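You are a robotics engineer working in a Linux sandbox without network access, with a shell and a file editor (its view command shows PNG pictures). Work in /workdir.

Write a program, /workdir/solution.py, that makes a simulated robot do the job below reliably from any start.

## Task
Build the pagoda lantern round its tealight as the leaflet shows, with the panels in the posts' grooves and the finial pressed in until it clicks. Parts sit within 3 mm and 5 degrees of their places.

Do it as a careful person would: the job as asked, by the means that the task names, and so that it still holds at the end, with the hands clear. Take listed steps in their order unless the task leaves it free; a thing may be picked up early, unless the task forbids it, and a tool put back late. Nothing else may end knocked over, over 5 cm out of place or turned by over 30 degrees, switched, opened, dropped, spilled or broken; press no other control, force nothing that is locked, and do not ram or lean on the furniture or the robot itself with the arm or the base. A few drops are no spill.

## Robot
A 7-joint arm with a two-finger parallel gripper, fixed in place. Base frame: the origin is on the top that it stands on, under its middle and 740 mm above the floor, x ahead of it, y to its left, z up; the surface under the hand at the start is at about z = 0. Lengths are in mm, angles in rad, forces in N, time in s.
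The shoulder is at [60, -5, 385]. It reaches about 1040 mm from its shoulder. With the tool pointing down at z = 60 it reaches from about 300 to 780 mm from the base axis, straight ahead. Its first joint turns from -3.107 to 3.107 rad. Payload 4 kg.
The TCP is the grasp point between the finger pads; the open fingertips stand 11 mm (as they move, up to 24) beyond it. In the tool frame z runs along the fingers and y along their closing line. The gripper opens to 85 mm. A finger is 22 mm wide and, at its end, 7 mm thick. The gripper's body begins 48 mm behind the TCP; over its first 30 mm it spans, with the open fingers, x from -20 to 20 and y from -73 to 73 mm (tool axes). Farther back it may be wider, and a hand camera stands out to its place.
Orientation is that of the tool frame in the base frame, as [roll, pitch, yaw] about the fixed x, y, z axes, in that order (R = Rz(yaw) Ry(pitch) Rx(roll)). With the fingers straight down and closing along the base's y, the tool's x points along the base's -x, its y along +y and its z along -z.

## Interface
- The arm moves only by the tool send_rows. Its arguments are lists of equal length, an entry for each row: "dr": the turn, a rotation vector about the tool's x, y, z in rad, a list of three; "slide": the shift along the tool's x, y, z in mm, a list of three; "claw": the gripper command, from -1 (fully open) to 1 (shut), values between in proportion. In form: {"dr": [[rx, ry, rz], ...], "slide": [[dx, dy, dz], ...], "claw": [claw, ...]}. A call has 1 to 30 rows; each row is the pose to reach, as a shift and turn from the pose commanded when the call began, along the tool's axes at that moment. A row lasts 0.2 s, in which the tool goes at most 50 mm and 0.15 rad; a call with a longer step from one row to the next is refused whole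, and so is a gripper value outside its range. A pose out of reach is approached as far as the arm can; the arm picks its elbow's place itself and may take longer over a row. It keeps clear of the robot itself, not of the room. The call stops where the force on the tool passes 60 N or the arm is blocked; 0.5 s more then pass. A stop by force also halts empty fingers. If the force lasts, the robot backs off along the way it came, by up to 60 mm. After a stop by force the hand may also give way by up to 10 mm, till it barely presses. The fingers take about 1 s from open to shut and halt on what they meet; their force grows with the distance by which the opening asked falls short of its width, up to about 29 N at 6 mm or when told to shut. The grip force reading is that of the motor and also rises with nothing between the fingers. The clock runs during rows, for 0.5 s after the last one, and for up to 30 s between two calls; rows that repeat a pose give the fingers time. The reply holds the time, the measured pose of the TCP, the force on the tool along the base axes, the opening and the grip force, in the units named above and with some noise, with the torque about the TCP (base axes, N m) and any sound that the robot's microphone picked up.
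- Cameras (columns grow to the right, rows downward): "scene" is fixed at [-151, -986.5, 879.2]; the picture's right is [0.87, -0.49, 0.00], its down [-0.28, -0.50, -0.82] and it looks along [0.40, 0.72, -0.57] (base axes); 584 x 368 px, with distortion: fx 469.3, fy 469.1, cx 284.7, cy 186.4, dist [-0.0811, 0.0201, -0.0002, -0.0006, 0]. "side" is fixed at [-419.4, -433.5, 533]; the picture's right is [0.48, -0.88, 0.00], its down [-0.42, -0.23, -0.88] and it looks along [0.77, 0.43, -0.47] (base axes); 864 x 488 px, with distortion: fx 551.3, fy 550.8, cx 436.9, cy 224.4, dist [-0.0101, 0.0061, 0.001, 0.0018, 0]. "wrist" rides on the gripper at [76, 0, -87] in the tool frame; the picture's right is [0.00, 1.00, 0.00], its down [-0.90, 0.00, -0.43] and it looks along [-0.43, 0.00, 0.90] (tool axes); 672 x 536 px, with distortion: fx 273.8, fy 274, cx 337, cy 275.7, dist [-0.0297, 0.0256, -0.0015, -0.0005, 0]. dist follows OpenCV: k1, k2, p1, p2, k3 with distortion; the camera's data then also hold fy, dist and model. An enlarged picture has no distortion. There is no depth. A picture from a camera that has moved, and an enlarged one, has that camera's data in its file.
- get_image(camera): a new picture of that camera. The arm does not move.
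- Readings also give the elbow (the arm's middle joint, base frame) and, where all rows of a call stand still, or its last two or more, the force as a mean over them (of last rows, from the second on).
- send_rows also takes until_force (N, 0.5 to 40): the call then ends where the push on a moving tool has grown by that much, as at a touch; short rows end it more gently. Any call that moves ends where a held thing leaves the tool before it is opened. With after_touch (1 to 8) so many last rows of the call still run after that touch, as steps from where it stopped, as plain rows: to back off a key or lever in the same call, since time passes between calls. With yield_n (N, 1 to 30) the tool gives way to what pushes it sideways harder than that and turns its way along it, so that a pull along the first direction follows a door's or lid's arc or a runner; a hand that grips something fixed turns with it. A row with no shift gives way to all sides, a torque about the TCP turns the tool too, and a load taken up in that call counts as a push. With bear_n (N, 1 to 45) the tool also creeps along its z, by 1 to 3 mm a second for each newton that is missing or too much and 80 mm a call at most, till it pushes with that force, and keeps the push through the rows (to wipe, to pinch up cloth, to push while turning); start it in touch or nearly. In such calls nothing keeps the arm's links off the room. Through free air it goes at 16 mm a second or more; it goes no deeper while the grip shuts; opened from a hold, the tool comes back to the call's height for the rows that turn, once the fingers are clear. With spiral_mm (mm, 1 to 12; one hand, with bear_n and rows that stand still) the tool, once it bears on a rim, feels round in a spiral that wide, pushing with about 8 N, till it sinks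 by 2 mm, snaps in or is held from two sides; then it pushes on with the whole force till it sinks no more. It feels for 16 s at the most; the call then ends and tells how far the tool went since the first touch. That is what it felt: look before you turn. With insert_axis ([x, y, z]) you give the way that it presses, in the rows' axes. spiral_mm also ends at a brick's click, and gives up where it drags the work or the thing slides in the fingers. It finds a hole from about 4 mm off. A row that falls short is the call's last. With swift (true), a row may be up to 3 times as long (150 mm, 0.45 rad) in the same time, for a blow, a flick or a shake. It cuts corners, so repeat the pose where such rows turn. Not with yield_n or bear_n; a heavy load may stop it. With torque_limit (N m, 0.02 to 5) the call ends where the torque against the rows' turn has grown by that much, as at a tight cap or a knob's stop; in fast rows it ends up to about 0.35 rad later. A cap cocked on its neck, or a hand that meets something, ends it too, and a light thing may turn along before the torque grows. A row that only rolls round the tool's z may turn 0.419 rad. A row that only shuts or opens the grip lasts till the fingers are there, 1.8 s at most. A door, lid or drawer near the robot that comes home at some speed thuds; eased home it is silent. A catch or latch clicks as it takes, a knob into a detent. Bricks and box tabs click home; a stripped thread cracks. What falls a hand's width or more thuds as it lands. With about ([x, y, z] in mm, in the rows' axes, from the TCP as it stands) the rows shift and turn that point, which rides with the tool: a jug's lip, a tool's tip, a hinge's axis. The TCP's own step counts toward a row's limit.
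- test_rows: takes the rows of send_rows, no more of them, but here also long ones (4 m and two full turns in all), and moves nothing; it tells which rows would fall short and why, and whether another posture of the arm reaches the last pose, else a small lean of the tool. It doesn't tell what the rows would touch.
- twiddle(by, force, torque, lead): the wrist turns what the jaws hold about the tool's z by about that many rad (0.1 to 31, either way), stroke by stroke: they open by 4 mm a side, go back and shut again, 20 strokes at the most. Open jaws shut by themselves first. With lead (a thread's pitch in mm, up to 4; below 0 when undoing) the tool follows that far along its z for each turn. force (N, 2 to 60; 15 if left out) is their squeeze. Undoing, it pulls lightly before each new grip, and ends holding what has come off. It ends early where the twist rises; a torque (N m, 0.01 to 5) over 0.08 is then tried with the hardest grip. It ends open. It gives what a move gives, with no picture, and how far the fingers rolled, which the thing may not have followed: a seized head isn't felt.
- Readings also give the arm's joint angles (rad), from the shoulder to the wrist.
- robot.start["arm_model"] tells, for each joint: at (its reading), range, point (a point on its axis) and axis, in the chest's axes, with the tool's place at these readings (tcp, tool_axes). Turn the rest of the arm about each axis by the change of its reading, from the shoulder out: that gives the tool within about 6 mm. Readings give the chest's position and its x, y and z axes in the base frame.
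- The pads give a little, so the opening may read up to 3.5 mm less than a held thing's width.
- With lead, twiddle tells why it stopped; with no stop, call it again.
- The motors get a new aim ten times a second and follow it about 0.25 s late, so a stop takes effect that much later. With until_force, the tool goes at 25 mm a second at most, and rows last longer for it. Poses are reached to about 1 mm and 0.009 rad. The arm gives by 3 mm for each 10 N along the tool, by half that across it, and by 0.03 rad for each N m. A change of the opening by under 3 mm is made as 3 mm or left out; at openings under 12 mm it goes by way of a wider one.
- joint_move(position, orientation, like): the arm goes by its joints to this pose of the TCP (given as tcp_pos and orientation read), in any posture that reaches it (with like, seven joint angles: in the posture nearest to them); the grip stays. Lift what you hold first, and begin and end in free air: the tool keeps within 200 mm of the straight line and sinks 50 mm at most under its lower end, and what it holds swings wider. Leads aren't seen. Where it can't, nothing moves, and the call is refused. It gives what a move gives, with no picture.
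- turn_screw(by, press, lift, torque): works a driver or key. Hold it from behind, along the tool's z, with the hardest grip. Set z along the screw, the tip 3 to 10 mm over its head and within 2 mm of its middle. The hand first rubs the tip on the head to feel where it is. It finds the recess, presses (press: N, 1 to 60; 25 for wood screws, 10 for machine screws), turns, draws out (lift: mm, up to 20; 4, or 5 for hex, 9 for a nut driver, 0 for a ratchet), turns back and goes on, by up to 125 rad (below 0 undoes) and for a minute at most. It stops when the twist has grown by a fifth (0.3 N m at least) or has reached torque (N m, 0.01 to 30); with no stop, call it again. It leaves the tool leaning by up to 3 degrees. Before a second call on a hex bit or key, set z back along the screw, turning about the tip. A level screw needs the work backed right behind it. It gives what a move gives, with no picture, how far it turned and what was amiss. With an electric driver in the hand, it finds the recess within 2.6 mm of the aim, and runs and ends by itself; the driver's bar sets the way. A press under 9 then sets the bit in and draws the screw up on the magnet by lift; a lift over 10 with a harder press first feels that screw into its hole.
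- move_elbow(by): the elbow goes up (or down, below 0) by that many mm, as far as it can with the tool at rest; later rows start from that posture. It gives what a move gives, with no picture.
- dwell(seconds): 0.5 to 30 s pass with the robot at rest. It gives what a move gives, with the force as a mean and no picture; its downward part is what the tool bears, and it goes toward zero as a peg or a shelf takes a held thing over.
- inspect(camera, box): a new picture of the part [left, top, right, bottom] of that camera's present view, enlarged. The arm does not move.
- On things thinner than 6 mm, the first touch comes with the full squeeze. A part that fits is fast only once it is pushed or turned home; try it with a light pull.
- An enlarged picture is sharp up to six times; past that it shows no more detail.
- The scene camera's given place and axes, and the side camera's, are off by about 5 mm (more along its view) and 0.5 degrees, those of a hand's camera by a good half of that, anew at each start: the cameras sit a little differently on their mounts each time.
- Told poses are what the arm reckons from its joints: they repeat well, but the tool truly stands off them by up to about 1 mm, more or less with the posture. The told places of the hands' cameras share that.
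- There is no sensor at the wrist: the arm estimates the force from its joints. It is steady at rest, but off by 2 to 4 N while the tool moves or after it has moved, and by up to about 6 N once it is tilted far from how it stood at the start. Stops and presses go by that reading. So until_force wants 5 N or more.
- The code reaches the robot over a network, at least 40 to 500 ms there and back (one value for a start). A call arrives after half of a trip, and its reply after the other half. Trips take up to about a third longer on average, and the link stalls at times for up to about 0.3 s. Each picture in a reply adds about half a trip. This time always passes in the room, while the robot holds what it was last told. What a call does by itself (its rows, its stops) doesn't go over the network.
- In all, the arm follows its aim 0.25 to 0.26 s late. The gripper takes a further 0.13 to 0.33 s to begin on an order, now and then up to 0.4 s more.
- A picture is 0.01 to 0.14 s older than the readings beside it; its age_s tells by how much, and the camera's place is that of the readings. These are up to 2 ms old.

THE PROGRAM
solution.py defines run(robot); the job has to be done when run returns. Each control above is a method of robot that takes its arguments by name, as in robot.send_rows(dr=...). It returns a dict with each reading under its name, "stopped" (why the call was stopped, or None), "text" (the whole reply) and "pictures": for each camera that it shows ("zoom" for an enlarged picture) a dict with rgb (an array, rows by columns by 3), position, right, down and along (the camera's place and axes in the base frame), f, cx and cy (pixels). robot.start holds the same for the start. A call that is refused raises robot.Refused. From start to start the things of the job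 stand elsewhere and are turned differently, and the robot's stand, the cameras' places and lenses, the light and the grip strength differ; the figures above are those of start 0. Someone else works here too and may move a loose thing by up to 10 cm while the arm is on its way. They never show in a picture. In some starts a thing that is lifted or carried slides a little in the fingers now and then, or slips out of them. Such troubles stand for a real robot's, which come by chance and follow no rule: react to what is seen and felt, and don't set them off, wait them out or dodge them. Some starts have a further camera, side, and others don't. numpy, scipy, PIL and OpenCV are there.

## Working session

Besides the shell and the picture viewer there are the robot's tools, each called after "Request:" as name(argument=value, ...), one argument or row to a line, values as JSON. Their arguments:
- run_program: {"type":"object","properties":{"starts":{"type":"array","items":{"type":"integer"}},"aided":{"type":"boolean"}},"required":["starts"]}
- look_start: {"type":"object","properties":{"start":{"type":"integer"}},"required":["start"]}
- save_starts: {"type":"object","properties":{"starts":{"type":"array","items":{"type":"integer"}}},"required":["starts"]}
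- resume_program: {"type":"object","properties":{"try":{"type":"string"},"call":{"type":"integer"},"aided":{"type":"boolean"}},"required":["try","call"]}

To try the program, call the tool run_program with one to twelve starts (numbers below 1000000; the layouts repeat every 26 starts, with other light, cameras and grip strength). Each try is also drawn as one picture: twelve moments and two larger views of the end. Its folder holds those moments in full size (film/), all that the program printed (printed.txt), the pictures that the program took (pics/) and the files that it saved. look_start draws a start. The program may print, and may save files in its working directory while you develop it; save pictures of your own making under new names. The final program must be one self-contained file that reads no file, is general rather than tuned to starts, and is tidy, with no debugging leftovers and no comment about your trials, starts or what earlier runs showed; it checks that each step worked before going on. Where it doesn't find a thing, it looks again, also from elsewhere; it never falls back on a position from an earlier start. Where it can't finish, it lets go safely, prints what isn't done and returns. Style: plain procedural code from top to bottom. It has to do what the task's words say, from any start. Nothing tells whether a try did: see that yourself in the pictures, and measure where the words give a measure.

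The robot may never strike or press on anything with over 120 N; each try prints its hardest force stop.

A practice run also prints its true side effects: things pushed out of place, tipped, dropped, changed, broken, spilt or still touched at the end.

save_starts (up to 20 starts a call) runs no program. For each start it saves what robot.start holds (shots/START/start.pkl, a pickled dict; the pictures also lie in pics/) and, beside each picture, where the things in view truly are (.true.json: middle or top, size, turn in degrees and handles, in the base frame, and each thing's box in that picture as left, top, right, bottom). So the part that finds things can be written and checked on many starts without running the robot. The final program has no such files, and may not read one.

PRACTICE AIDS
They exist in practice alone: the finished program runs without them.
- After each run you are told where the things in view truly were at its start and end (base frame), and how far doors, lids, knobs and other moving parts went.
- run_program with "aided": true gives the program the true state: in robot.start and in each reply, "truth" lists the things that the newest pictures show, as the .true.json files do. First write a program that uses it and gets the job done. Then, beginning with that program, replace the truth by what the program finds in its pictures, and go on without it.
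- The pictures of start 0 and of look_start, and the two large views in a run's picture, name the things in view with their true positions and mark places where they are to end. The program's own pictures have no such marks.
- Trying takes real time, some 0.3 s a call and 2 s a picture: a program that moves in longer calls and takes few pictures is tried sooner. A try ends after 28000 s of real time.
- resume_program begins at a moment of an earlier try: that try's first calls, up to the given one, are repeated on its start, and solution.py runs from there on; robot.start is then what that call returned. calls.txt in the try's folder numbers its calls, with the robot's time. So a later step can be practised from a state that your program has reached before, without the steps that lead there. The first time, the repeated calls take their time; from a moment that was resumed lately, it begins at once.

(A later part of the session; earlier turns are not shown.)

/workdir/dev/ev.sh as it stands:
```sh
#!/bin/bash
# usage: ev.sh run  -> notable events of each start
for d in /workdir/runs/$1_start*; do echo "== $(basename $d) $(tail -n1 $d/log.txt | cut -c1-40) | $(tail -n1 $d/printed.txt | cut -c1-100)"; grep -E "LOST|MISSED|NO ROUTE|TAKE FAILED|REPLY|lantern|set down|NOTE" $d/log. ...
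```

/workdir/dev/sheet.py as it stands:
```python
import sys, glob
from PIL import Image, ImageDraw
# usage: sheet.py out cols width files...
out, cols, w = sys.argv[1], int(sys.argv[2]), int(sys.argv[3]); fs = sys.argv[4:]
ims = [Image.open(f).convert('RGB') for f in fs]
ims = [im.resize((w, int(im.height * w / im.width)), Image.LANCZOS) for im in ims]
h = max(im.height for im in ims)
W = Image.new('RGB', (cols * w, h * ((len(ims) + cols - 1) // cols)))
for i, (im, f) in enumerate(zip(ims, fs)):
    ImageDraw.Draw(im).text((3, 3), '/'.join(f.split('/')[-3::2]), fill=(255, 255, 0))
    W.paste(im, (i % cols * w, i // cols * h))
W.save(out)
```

Request:
run_program(
  starts=[37,46,30,26,49,38,28,29],
)

```text
start 37: the program ran to its end; ended at 1344 s after 538 calls; force stops 0; side effects: none; picture: runs/035_start37/film.png
truly, at the start (base frame, mm): lantern plinth middle [39.0, 294.0, 12.0], turned 49.0 degrees; battery tealight middle [258.0, 230.0, 17.0], turned 2.0 degrees; grooved post middle [245.0, 601.0, 66.0], turned -90.0 degrees; fretwork panel middle [85.0, 586.0, 57.0], turned -90.0 degrees; grooved post middle [245.0, 547.0, 66.0], turned -90.0 degrees; fretwork panel middle [85.0, 474.0, 57.0], turned -90.0 degrees; grooved post middle [245.0, 493.0, 66.0], turned -90.0 degrees; fretwork panel middle [165.0, 586.0, 57.0], turned -90.0 degrees; grooved post middle [245.0, 439.0, 66.0], turned -90.0 degrees; fretwork panel middle [165.0, 474.0, 57.0], turned -90.0 degrees; large roof middle [408.0, 87.0, 27.0], turned -93.0 degrees; upper storey middle [159.0, 107.0, 25.0], turned -177.0 degrees; small roof middle [65.0, -270.0, 23.0], turned -112.0 degrees; brass finial middle [243.0, 186.0, 10.0], turned 142.0 degrees
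truly, at the end (base frame, mm): lantern plinth middle [33.0, 331.0, 12.0], turned 49.0 degrees; battery tealight middle [33.0, 332.0, 35.0], turned 49.0 degrees; grooved post middle [29.0, 394.0, 66.0], turned -41.0 degrees; fretwork panel middle [67.0, 303.0, 73.0], turned -131.0 degrees; grooved post middle [-29.0, 327.0, 66.0], turned -131.0 degrees; fretwork panel middle [0.0, 361.0, 73.0], turned -131.0 degrees; grooved post middle [95.0, 336.0, 66.0], turned 49.0 degrees; fretwork panel middle [4.0, 298.0, 73.0], turned -41.0 degrees; grooved post middle [38.0, 269.0, 66.0], turned -41.0 degrees; fretwork panel middle [62.0, 365.0, 73.0], turned -41.0 degrees; large roof middle [34.0, 331.0, 144.0], turned -41.0 degrees; upper storey middle [33.0, 331.0, 187.0], turned -131.0 degrees; small roof middle [33.0, 330.0, 228.0], turned 49.0 degrees; brass finial middle [33.0, 330.0, 264.0], turned -43.0 degrees; leaflet middle [490.0, 423.0, 133.0], turned -92.0 degrees
The lantern is built and the finial clicked.

start 46: the program ran to its end; ended at 1038 s after 438 calls; force stops 0; side effects: none; picture: runs/035_start46/film.png
truly, at the start (base frame, mm): lantern plinth middle [101.0, 375.0, 12.0], turned 169.0 degrees; battery tealight middle [334.0, -54.0, 17.0], turned 138.0 degrees; grooved post middle [345.0, 651.0, 66.0], turned -90.0 degrees; fretwork panel middle [185.0, 636.0, 57.0], turned -90.0 degrees; grooved post middle [345.0, 597.0, 66.0], turned -90.0 degrees; fretwork panel middle [185.0, 524.0, 57.0], turned -90.0 degrees; grooved post middle [345.0, 543.0, 66.0], turned -90.0 degrees; fretwork panel middle [265.0, 636.0, 57.0], turned -90.0 degrees; grooved post middle [345.0, 489.0, 66.0], turned -90.0 degrees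; fretwork panel middle [265.0, 524.0, 57.0], turned -90.0 degrees; large roof middle [284.0, 156.0, 27.0], turned 17.0 degrees; upper storey middle [552.0, -73.0, 25.0], turned -161.0 degrees; small roof middle [143.0, -202.0, 23.0], turned -103.0 degrees; brass finial middle [470.0, 50.0, 10.0], turned -105.0 degrees
truly, at the end (base frame, mm): lantern plinth middle [101.0, 375.0, 12.0], turned 169.0 degrees; battery tealight middle [101.0, 375.0, 35.0], turned -144.0 degrees; grooved post middle [50.0, 340.0, 66.0], turned 169.0 degrees; fretwork panel middle [109.0, 419.0, 73.0], turned -11.0 degrees; grooved post middle [136.0, 324.0, 66.0], turned 169.0 degrees; fretwork panel middle [58.0, 384.0, 73.0], turned -101.0 degrees; grooved post middle [66.0, 427.0, 66.0], turned 169.0 degrees; fretwork panel middle [93.0, 332.0, 73.0], turned -11.0 degrees; grooved post middle [153.0, 410.0, 66.0], turned -101.0 degrees; fretwork panel middle [145.0, 367.0, 73.0], turned -101.0 degrees; large roof middle [101.0, 375.0, 144.0], turned 169.0 degrees; upper storey middle [101.0, 375.0, 187.0], turned -101.0 degrees; small roof middle [101.0, 375.0, 228.0], turned 79.0 degrees; brass finial middle [101.0, 375.0, 264.0], turned -49.0 degrees
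The lantern is built and the finial clicked.

start 30: the program ran to its end; ended at 878 s after 368 calls; force stops 0; side effects: none; picture: runs/035_start30/film.png
truly, at the start (base frame, mm): lantern plinth middle [327.0, 166.0, 12.0], turned -65.0 degrees; battery tealight middle [521.0, 95.0, 17.0], turned -8.0 degrees; grooved post middle [345.0, 651.0, 66.0], turned -90.0 degrees; fretwork panel middle [185.0, 636.0, 57.0], turned -90.0 degrees; grooved post middle [345.0, 597.0, 66.0], turned -90.0 degrees; fretwork panel middle [185.0, 524.0, 57.0], turned -90.0 degrees; grooved post middle [345.0, 543.0, 66.0], turned -90.0 degrees; fretwork panel middle [265.0, 636.0, 57.0], turned -90.0 degrees; grooved post middle [345.0, 489.0, 66.0], turned -90.0 degrees; fretwork panel middle [265.0, 524.0, 57.0], turned -90.0 degrees; large roof middle [223.0, -38.0, 27.0], turned -97.0 degrees; upper storey middle [378.0, -273.0, 25.0], turned 156.0 degrees; small roof middle [172.0, -236.0, 23.0], turned -105.0 degrees; brass finial middle [410.0, -165.0, 10.0], turned -43.0 degrees; leaflet middle [486.0, 591.0, 133.0], turned -89.0 degrees
truly, at the end (base frame, mm): lantern plinth middle [327.0, 166.0, 12.0], turned -65.0 degrees; battery tealight middle [326.0, 166.0, 35.0], turned 16.0 degrees; grooved post middle [305.0, 108.0, 66.0], turned 115.0 degrees; fretwork panel middle [366.0, 185.0, 73.0], turned -65.0 degrees; grooved post middle [385.0, 144.0, 66.0], turned 115.0 degrees; fretwork panel middle [308.0, 206.0, 73.0], turned -155.0 degrees; grooved post middle [268.0, 188.0, 66.0], turned 115.0 degrees; fretwork panel middle [286.0, 148.0, 73.0], turned -65.0 degrees; grooved post middle [348.0, 225.0, 66.0], turned 114.0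 degrees; fretwork panel middle [345.0, 126.0, 73.0], turned -155.0 degrees; large roof middle [326.0, 166.0, 144.0], turned -65.0 degrees; upper storey middle [327.0, 166.0, 187.0], turned 115.0 degrees; small roof middle [326.0, 167.0, 228.0], turned 25.0 degrees; brass finial middle [326.0, 167.0, 264.0], turned -103.0 degrees
The lantern is built and the finial clicked.

start 26: the program ran to its end; ended at 899 s after 352 calls; force stops 0; side effects: none; picture: runs/035_start26/film.png
truly, at the start (base frame, mm): lantern plinth middle [427.0, 152.0, 12.0], turned -95.0 degrees; battery tealight middle [302.0, -365.0, 17.0], turned -46.0 degrees; grooved post middle [775.0, 287.0, 66.0], turned -135.0 degrees; fretwork panel middle [651.0, 390.0, 57.0], turned -135.0 degrees; grooved post middle [737.0, 249.0, 66.0], turned -135.0 degrees; fretwork panel middle [572.0, 310.0, 57.0], turned -135.0 degrees; grooved post middle [699.0, 211.0, 66.0], turned -135.0 degrees; fretwork panel middle [708.0, 333.0, 57.0], turned -135.0 degrees; grooved post middle [660.0, 173.0, 66.0], turned -135.0 degrees; fretwork panel middle [629.0, 254.0, 57.0], turned -135.0 degrees; large roof middle [218.0, 61.0, 27.0], turned -138.0 degrees; upper storey middle [468.0, -255.0, 25.0], turned 151.0 degrees; small roof middle [89.0, -285.0, 23.0], turned -66.0 degrees; brass finial middle [533.0, -130.0, 10.0], turned 32.0 degrees
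truly, at the end (base frame, mm): lantern plinth middle [427.0, 152.0, 12.0], turned -95.0 degrees; battery tealight middle [427.0, 152.0, 35.0], turned 39.0 degrees; grooved post middle [379.0, 112.0, 66.0], turned 85.0 degrees; fretwork panel middle [382.0, 156.0, 73.0], turned 85.0 degrees; grooved post middle [387.0, 200.0, 66.0], turned 85.0 degrees; grooved post middle [474.0, 192.0, 66.0], turned 175.0 degrees; fretwork panel middle [422.0, 108.0, 73.0], turned 175.0 degrees; grooved post middle [466.0, 104.0, 66.0], turned 175.0 degrees; fretwork panel middle [471.0, 148.0, 73.0], turned -95.0 degrees; large roof middle [426.0, 153.0, 144.0], turned 175.0 degrees; upper storey middle [426.0, 153.0, 187.0], turned 175.0 degrees; small roof middle [426.0, 152.0, 228.0], turned -95.0 degrees; brass finial middle [426.0, 152.0, 264.0], turned 121.0 degrees
The lantern is built and the finial clicked.

start 49: the program crashed; ended at 205 s after 88 calls; force stops 0; side effects: none; picture: runs/035_start49/film.png
truly, at the start (base frame, mm): lantern plinth middle [376.0, -138.0, 12.0], turned -147.0 degrees; battery tealight middle [226.0, -119.0, 17.0], turned -31.0 degrees; grooved post middle [570.0, -351.0, 66.0], turned 135.0 degrees; fretwork panel middle [672.0, -227.0, 57.0], turned 135.0 degrees; grooved post middle [532.0, -313.0, 66.0], turned 135.0 degrees; fretwork panel middle [593.0, -148.0, 57.0], turned 135.0 degrees; grooved post middle [494.0, -274.0, 66.0], turned 135.0 degrees; fretwork panel middle [616.0, -284.0, 57.0], turned 135.0 degrees; grooved post middle [455.0, -236.0, 66.0], turned 135.0 degrees; fretwork panel middle [537.0, -204.0, 57.0], turned 135.0 degrees; large roof middle [306.0, 148.0, 27.0], turned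 145.0 degrees; upper storey middle [-4.0, 308.0, 25.0], turned 73.0 degrees; small roof middle [158.0, 376.0, 23.0], turned 105.0 degrees; brass finial middle [142.0, 64.0, 10.0], turned 81.0 degrees; leaflet middle [387.0, -456.0, 133.0], turned 138.0 degrees
truly, at the end (base frame, mm): lantern plinth middle [376.0, -138.0, 12.0], turned -147.0 degrees; battery tealight middle [226.0, -119.0, 17.0], turned -31.0 degrees; grooved post middle [570.0, -351.0, 66.0], turned 135.0 degrees; fretwork panel middle [672.0, -227.0, 57.0], turned 135.0 degrees; grooved post middle [532.0, -313.0, 66.0], turned 135.0 degrees; fretwork panel middle [593.0, -148.0, 57.0], turned 135.0 degrees; grooved post middle [494.0, -274.0, 66.0], turned 135.0 degrees; fretwork panel middle [616.0, -284.0, 57.0], turned 135.0 degrees; grooved post middle [455.0, -236.0, 66.0], turned 135.0 degrees; fretwork panel middle [537.0, -204.0, 57.0], turned 135.0 degrees; large roof middle [306.0, 148.0, 27.0], turned 145.0 degrees; upper storey middle [-4.0, 308.0, 25.0], turned 73.0 degrees; small roof middle [158.0, 376.0, 23.0], turned 105.0 degrees; brass finial middle [142.0, 64.0, 10.0], turned 81.0 degrees; brass ring frame middle [-124.0, 654.0, 45.0], turned 135.0 degrees; green bead middle [-1.0, 599.0, 17.0], turned 45.0 degrees
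Traceback (most recent call last):
  File "solution.py", line 1987, in run
    undone = finish(STEPS) if find_kit() else 'the plinth was not found, so nothing is built'
                              ~~~~~~~~^^
  File "solution.py", line 1795, in find_kit
    find_again('plinth', plinth[0]['pose'][:3, 3] if plinth else None)
    ~~~~~~~~~~^^^^^^^^^^^^^^^^^^^^^^^^^^^^^^^^^^^^^^^^^^^^^^^^^^^^^^^^
  File "solution.py", line 1351, in find_again
    for T in fallen_guesses(pics, name, SHOULDER, 850, 7.0)[:3] if missing else ():
             ~~~~~~~~~~~~~~^^^^^^^^^^^^^^^^^^^^^^^^^^^^^^^^
  File "solution.py", line 1066, in fallen_guesses
    level = Rotation.from_matrix([rest[:3, :3] for rest in LIES[name]])[rng.integers(len(LIES[name]), size=count // 2)]
                                                           ~~~~^^^^^^
KeyError: 'plinth'

start 38: the program ran to its end; ended at 881 s after 355 calls; force stops 0; side effects: none; picture: runs/035_start38/film.png
truly, at the start (base frame, mm): lantern plinth middle [416.0, 179.0, 12.0], turned -15.0 degrees; battery tealight middle [542.0, -57.0, 17.0], turned -145.0 degrees; grooved post middle [345.0, 551.0, 66.0], turned -90.0 degrees; fretwork panel middle [185.0, 536.0, 57.0], turned -90.0 degrees; grooved post middle [345.0, 497.0, 66.0], turned -90.0 degrees; fretwork panel middle [185.0, 424.0, 57.0], turned -90.0 degrees; grooved post middle [345.0, 443.0, 66.0], turned -90.0 degrees; fretwork panel middle [265.0, 536.0, 57.0], turned -90.0 degrees; grooved post middle [345.0, 389.0, 66.0], turned -90.0 degrees; fretwork panel middle [265.0, 424.0, 57.0], turned -90.0 degrees; large roof middle [209.0, -107.0, 27.0], turned -98.0 degrees; upper storey middle [141.0, 154.0, 25.0], turned -84.0 degrees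; small roof middle [136.0, -285.0, 23.0], turned 115.0 degrees; brass finial middle [423.0, -237.0, 10.0], turned -25.0 degrees
truly, at the end (base frame, mm): lantern plinth middle [416.0, 179.0, 12.0], turned -15.0 degrees; battery tealight middle [416.0, 178.0, 35.0], turned -115.0 degrees; grooved post middle [470.0, 210.0, 66.0], turned 165.0 degrees; fretwork panel middle [427.0, 222.0, 73.0], turned 165.0 degrees; grooved post middle [447.0, 125.0, 66.0], turned 165.0 degrees; fretwork panel middle [459.0, 168.0, 73.0], turned -105.0 degrees; grooved post middle [385.0, 233.0, 66.0], turned 165.0 degrees; fretwork panel middle [405.0, 136.0, 73.0], turned 165.0 degrees; grooved post middle [362.0, 147.0, 66.0], turned 75.0 degrees; fretwork panel middle [374.0, 190.0, 73.0], turned -105.0 degrees; large roof middle [415.0, 178.0, 144.0], turned -105.0 degrees; upper storey middle [415.0, 178.0, 187.0], turned -105.0 degrees; small roof middle [415.0, 177.0, 228.0], turned 75.0 degrees; brass finial middle [415.0, 177.0, 264.0], turned -74.0 degrees
The lantern is built and the finial clicked.

start 28: the program ran to its end; ended at 995 s after 438 calls; force stops 0; side effects: none; picture: runs/035_start28/film.png
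truly, at the start (base frame, mm): lantern plinth middle [348.0, 153.0, 12.0], turned -79.0 degrees; battery tealight middle [165.0, -152.0, 17.0], turned 157.0 degrees; grooved post middle [704.0, 287.0, 66.0], turned -135.0 degrees; fretwork panel middle [581.0, 390.0, 57.0], turned -135.0 degrees; grooved post middle [666.0, 249.0, 66.0], turned -135.0 degrees; fretwork panel middle [501.0, 310.0, 57.0], turned -135.0 degrees; grooved post middle [628.0, 211.0, 66.0], turned -135.0 degrees; fretwork panel middle [637.0, 333.0, 57.0], turned -135.0 degrees; grooved post middle [590.0, 173.0, 66.0], turned -135.0 degrees; fretwork panel middle [558.0, 254.0, 57.0], turned -135.0 degrees; large roof middle [426.0, -51.0, 27.0], turned 50.0 degrees; upper storey middle [208.0, -428.0, 25.0], turned -38.0 degrees; small roof middle [4.0, -290.0, 23.0], turned -13.0 degrees; brass finial middle [178.0, -368.0, 10.0], turned 174.0 degrees
truly, at the end (base frame, mm): lantern plinth middle [348.0, 153.0, 12.0], turned -79.0 degrees; battery tealight middle [348.0, 153.0, 35.0], turned -124.0 degrees; grooved post middle [383.0, 205.0, 66.0], turned 102.0 degrees; fretwork panel middle [392.0, 162.0, 73.0], turned -79.0 degrees; grooved post middle [400.0, 118.0, 66.0], turned 101.0 degrees; fretwork panel middle [357.0, 109.0, 73.0], turned -169.0 degrees; grooved post middle [314.0, 101.0, 66.0], turned 101.0 degrees; fretwork panel middle [305.0, 145.0, 73.0], turned -79.0 degrees; grooved post middle [297.0, 188.0, 66.0], turned 102.0 degrees; fretwork panel middle [340.0, 197.0, 73.0], turned -169.0 degrees; large roof middle [349.0, 152.0, 144.0], turned 101.0 degrees; upper storey middle [349.0, 153.0, 187.0], turned 11.0 degrees; small roof middle [349.0, 152.0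, 228.0], turned -169.0 degrees; brass finial middle [349.0, 152.0, 264.0], turned -94.0 degrees
The lantern is built and the finial clicked.

start 29: the program ran to its end; ended at 1020 s after 446 calls; force stops 0; side effects: none; picture: runs/035_start29/film.png
truly, at the start (base frame, mm): lantern plinth middle [428.0, 20.0, 12.0], turned 180.0 degrees; battery tealight middle [133.0, -457.0, 17.0], turned -46.0 degrees; grooved post middle [704.0, 216.0, 66.0], turned -135.0 degrees; fretwork panel middle [581.0, 319.0, 57.0], turned -135.0 degrees; grooved post middle [666.0, 178.0, 66.0], turned -135.0 degrees; fretwork panel middle [501.0, 240.0, 57.0], turned -135.0 degrees; grooved post middle [628.0, 140.0, 66.0], turned -135.0 degrees; fretwork panel middle [637.0, 262.0, 57.0], turned -135.0 degrees; grooved post middle [590.0, 102.0, 66.0], turned -135.0 degrees; fretwork panel middle [558.0, 183.0, 57.0], turned -135.0 degrees; large roof middle [152.0, -187.0, 27.0], turned -131.0 degrees; upper storey middle [361.0, -139.0, 25.0], turned -124.0 degrees; small roof middle [37.0, -332.0, 23.0], turned -38.0 degrees; brass finial middle [206.0, -277.0, 10.0], turned 39.0 degrees; leaflet middle [760.0, -32.0, 133.0], turned -139.0 degrees
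truly, at the end (base frame, mm): lantern plinth middle [428.0, 20.0, 12.0], turned 180.0 degrees; battery tealight middle [428.0, 21.0, 35.0], turned 22.0 degrees; grooved post middle [472.0, 64.0, 66.0], turned -180.0 degrees; fretwork panel middle [473.0, 20.0, 73.0], turned -90.0 degrees; grooved post middle [472.0, -23.0, 66.0], turned 180.0 degrees; fretwork panel middle [384.0, 20.0, 73.0], turned -90.0 degrees; grooved post middle [385.0, 64.0, 66.0], turned 179.0 degrees; fretwork panel middle [428.0, -24.0, 73.0], turned -180.0 degrees; grooved post middle [384.0, -23.0, 66.0], turned -180.0 degrees; fretwork panel middle [428.0, 65.0, 73.0], turned 180.0 degrees; large roof middle [428.0, 21.0, 144.0], turned -89.0 degrees; upper storey middle [428.0, 21.0, 187.0], turned -88.0 degrees; small roof middle [428.0, 22.0, 228.0], turned 92.0 degrees; brass finial middle [428.0, 22.0, 264.0], turned -12.0 degrees
The lantern is built and the finial clicked.
```

```bash
cd /workdir && W=150 dev/ev.sh 035 7
```

```text
== 035_start26 [352 899 61] END rss 419 | The lantern is built and the finial clicked.
== 035_start28 [438 995 70] END rss 424 | The lantern is built and the finial clicked.
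[144 321 34] MISSED post 15.56 feeling
[218 496 43] MISSED panel 91.77 feeling
[241 548 46] MISSED panel 99.42 feeling
[296 674 52] REPLY send_rows stopped in row 4: the held thing left the tool; the commanded pose is now the measured one {}
[296 675 52] LOST large roof [ 428.1 -52.9 167.6 -179.81 2.85 -40.18] true None
[347 792 61] MISSED large roof 6.32 feeling
[394 897 66] MISSED small roof 6.99 feeling
== 035_start29 [446 1019 97] END rss 470 | The lantern is built and the finial clicked.
[258 570 52] REPLY send_rows stopped in row 4: the held thing left the tool; the commanded pose is now the measured one {}
[258 574 52] LOST large roof [ 179.1 -237.9 184. -179.9 9.98 -41.03] true None
[292 662 72] MISSED large roof 6.81 feeling
[425 975 96] MISSED finial 9.82 feeling
== 035_start30 [368 878 60] END rss 428 | The lantern is built and the finial clicked.
== 035_start37 [538 1344 83] END rss 448 | The lantern is built and the finial clicked.
[43 104 6] REPLY send_rows stopped in row 2: the arm was blocked (arm near the robot's body); the commanded pose is now the measured one {}
[141 322 31] lantern [ 33.01 331.58 -0.33 -0.03 -0.08 49.1 ] 1.0
[210 489 41] MISSED post 15.93 feeling
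[250 588 46] MISSED post 17.84 feeling
[356 851 57] MISSED panel 100.39 feeling
[439 1077 69] set down 0.5
[453 1107 70] REPLY send_rows stopped in row 5: the held thing left the tool; the commanded pose is now the measured one {}
== 035_start38 [355 881 61] END rss 412 | The lantern is built and the finial clicked.
== 035_start46 [438 1038 70] END rss 421 | The lantern is built and the finial clicked.
[247 572 48] MISSED panel 101.71 feeling
[307 713 56] MISSED panel 101.58 feeling
[328 761 57] REPLY send_rows stopped in row 6: the held thing left the tool; the commanded pose is now the measured one {}
[328 763 57] LOST large roof [ 284.4 156. 77.8 -179.96 -0.02 -73.78] true None
== 035_start49 [88 204 25] examine plinth [-220.   762. | KeyError: 'plinth'
```

```bash
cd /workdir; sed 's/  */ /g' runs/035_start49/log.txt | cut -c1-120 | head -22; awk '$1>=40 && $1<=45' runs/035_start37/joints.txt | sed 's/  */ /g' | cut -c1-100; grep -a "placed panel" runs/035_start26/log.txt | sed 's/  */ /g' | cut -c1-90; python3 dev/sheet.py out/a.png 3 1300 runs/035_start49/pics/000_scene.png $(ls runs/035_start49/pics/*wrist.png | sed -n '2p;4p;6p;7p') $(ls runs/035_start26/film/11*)
```

```text
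[5 7 1] survey [ -50. 340. 380. -11. 19. -150.]
[8 15 1] survey [ 50. 340. 380. -11. 19. -150.]
[13 27 2] survey [ 75. 470. 380. 0. -22. 0.]
[15 33 2] survey [ -0. 470. 379. 0. -22. 0.]
[19 41 2] survey [-60. 469. 380. -0. -22. 0.]
[21 44 2] survey [-50. 600. 380. -0. -22. -0.]
[23 48 2] survey [-20. 600. 380. -0. -22. -0.]
[25 53 3] survey [ 20. 600. 380. -0. -22. -0.]
[27 57 3] survey [ 50. 599. 380. 0. -22. -0.]
[32 70 6] examine plinth [ 375. -137.5 30. ] -> [ 375.09 -145.27 1.44 0.21 0.09 123.73] 0.47
[36 81 8] examine plinth [302.5 152.5 75. ] -> [322.2 145.49 -1.62 -0.02 -0.05 145.67] 0.38
[40 89 10] examine plinth [ 5. 345. 22.5] -> [ -1.74 356.88 -0.09 -0. -0.01 73.32] 0.08
[41 89 11] examine plinth [-60. 290. 52.5] -> [-58.04 281.88 -0.1 0.01 -0.01 73.24] 0.09
[45 100 13] examine plinth [-220. 762.5 67.5] -> [-219.66 749.35 -0.42 -0.01 0.01 135.3 ] 0.12
[51 115 13] survey [ 50. 340. 379. 11. 19. 150.]
[53 121 14] survey [-50. 341. 379. 11. 19. 150.]
[57 132 14] survey [-60. 470. 380. -0. -22. 0.]
[59 137 14] survey [ -0. 470. 380. -0. -22. 0.]
[63 145 14] survey [ 75. 470. 380. -0. -22. -0.]
[65 149 14] survey [ 50. 600. 380. 0. -22. 0.]
[67 153 15] survey [ 20. 600. 380. 0. -22. 0.]
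[69 158 15] survey [-20. 600. 379. 0. -22. -0.]
40 joint_move [ 48. 295. 206.] [ 1.22 0.26 -0.3 2.48 -0.22 0.19 0.58] 85.2 0.1
41 send_rows [ 46. 299. 204.] [ 1.38 0.26 -0.18 2.48 -0.19 0.19 0.44] 85.2 0.1
42 joint_move [ 46. 298. 204.] [ 1.23 0.27 -0.35 2.47 0.08 0.19 0.16] 85.2 0.1
43 send_rows [ 44. 300. 201.] [ 1.32 0.27 -0.28 2.47 0.09 0.18 0.09] 85.2 0.1
44 send_rows [ 45. 299. 196.] [ 1.26 0.3 -0.33 2.47 0.12 0.18 0.17] 85.2 0.1
45 send_rows [ 47. 295. 148.] [ 0.95 0.57 -0.58 2.41 0.5 0.18 0.74] 85.2 0.1
[210 527 44] placed panel [ 0.05 -0.02 0.39 -0.04 0.06 -0.02] 0.9 true None
[227 570 46] placed panel [-0.04 -0.56 -0.08 0.05 0.08 -0.01] 0.85 true None
[244 617 48] placed panel [ 0.2 0.07 -0.17 -0.07 0.18 0.05] 0.86 true None
[261 664 51] placed panel [-0.06 -0.12 0.81 0.41 -0.01 0.24] 0.98 true None
```

View /workdir/out/a.png

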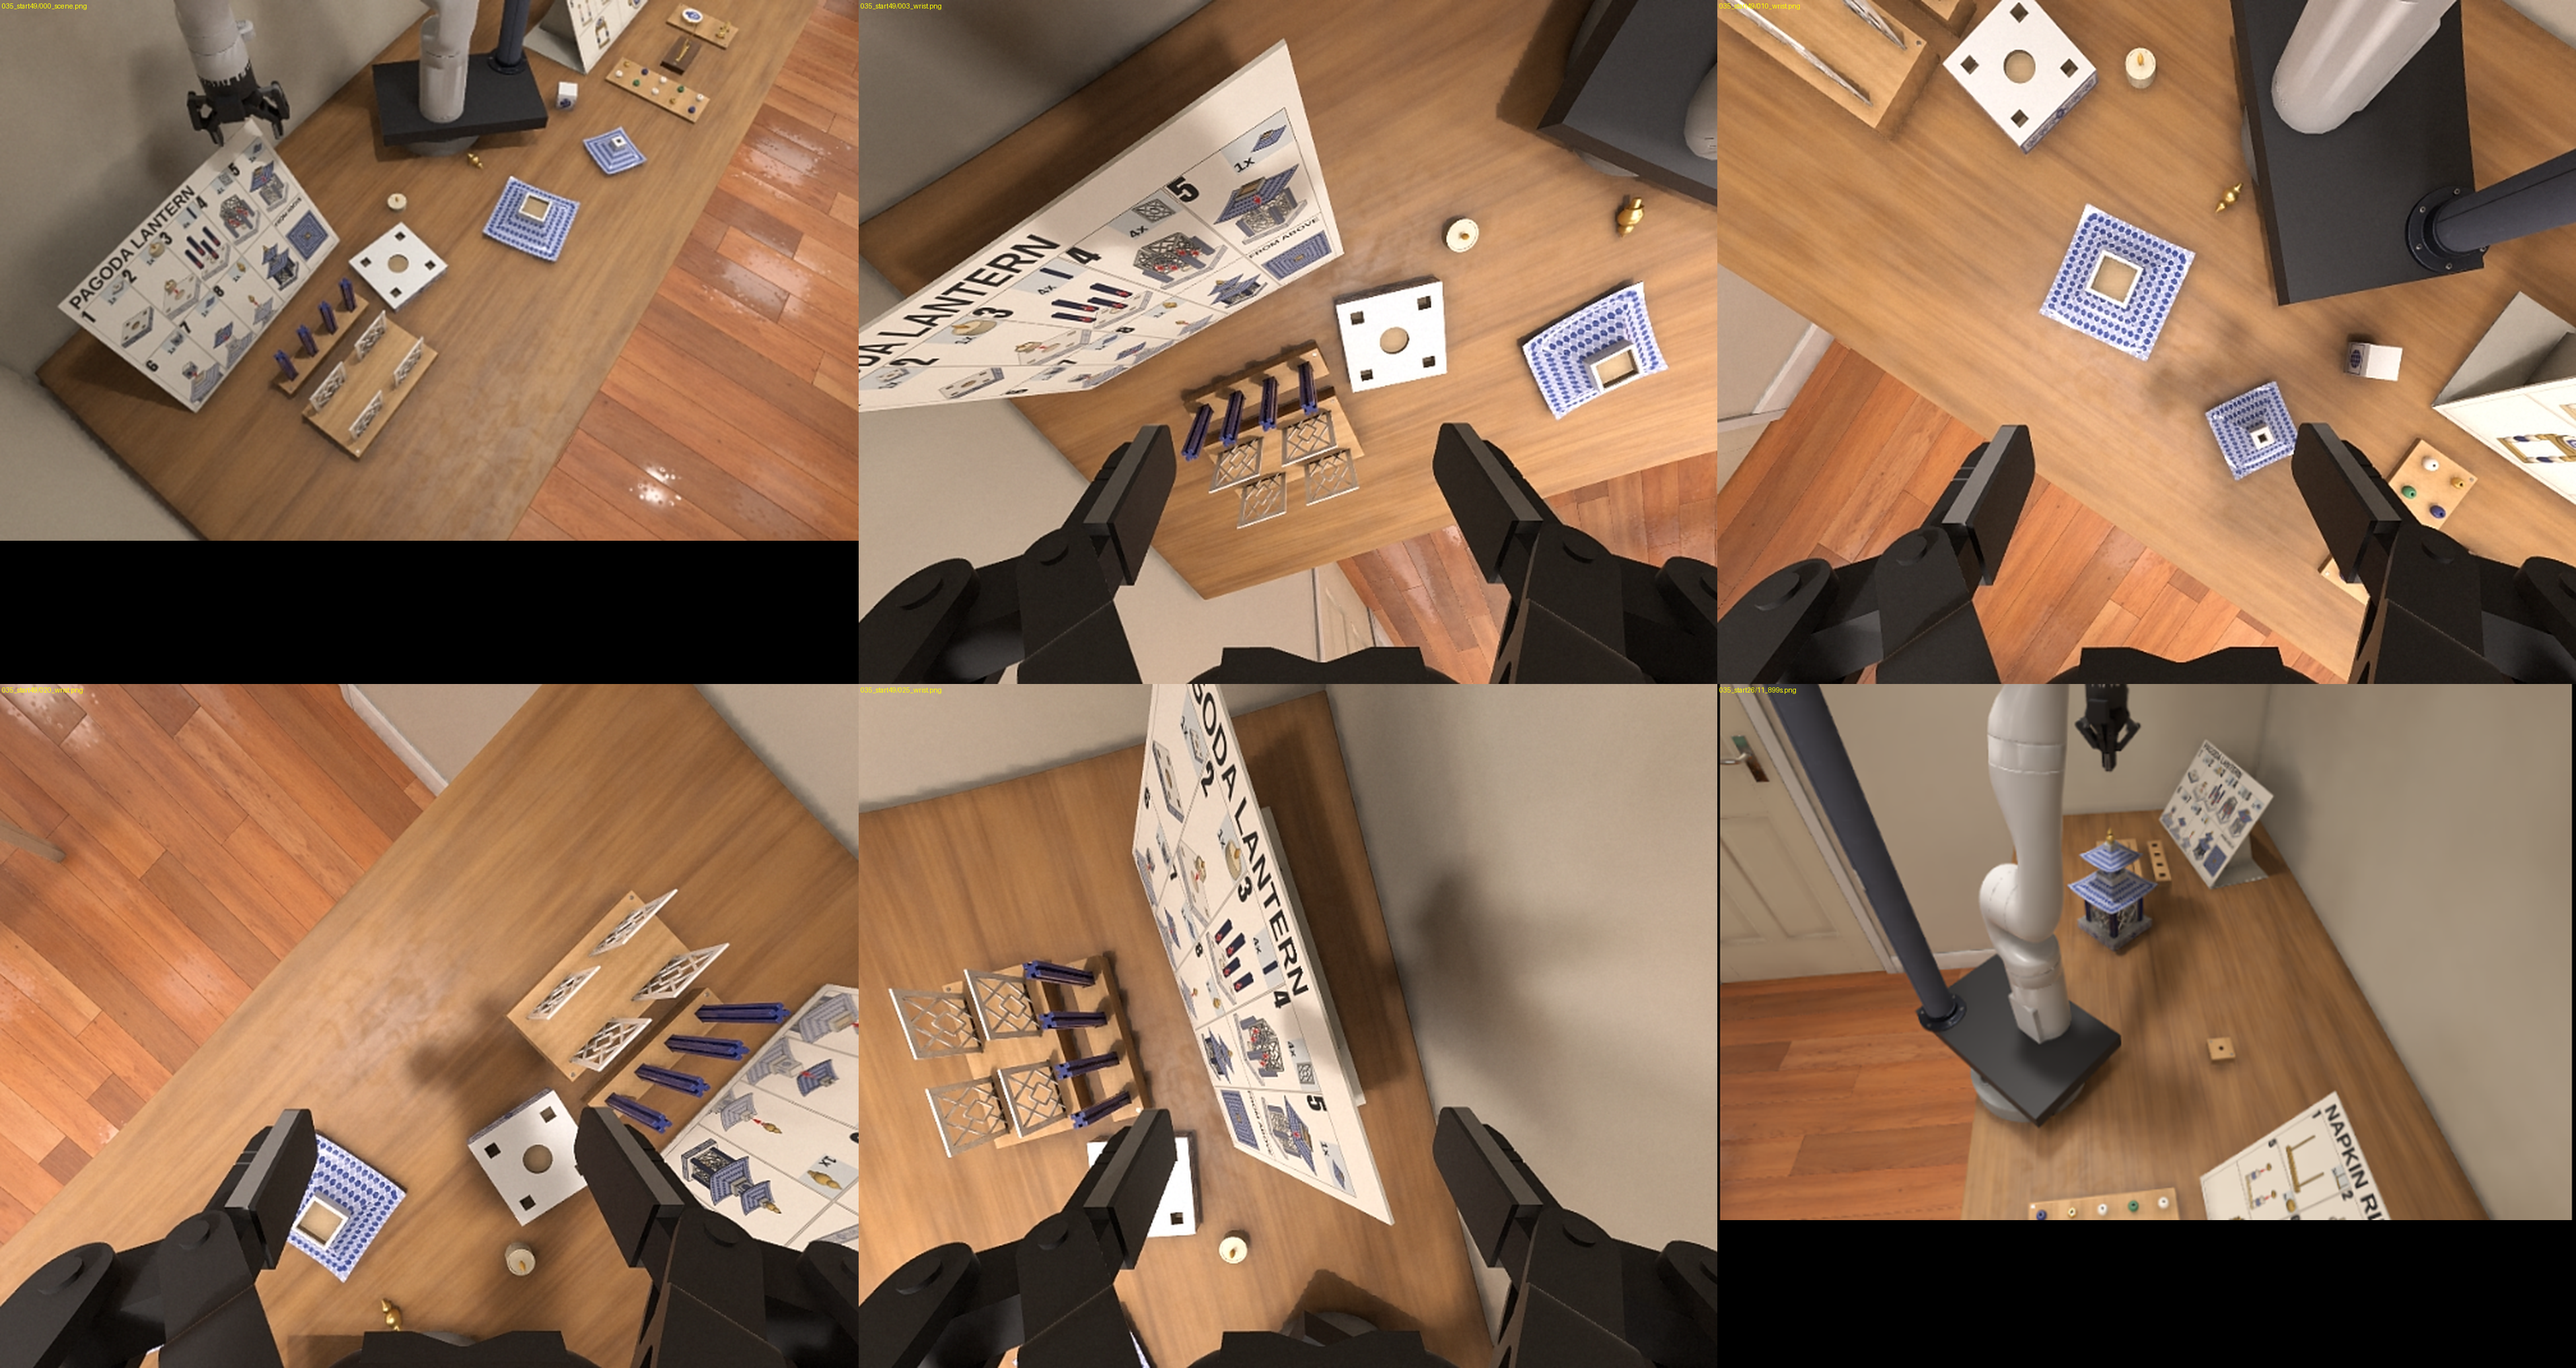

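```bash
cd /workdir && ls && ls dev dev/src && wc -l dev/src/*.py
```

```text
__pycache__
dev
out
pics
runs
shots
solution.py
start0
dev:
aid.py
build.sh
dims.py
drop.py
dropdata.py
droptest.py
ev.sh
final.sh
fv.py
good_023.py
good_026.py
good_030.py
good_034_droptest.py
good_035.py
lg.sh
lib0.py
maps.py
meas.py
off.py
resume.sh
rp.py
sheet.py
src
src_028
st.py
sub.py
surv.py
t1.py
t10.py
t11.py
t12.py
t13.py
t14.py
t15.py
t16.py
t17.py
t18.py
t19.py
t2.py
t20.py
t21.py
t22.py
t23.py
t24.py
t25.py
t3.py
t4.py
t5.py
t6.py
t7.py
t8.py
t9.py
why.py
x1.py

dev/src:
10_base.py
20_models.py
30_vision.py
40_room.py
50_arm.py
55_spot.py
60_find.py
70_handle.py
80_run.py
89_log.py
    80 dev/src/10_base.py
   162 dev/src/20_models.py
   299 dev/src/30_vision.py
   104 dev/src/40_room.py
   301 dev/src/50_arm.py
   139 dev/src/55_spot.py
   268 dev/src/60_find.py
   396 dev/src/70_handle.py
   243 dev/src/80_run.py
    90 dev/src/89_log.py
  2082 total
```

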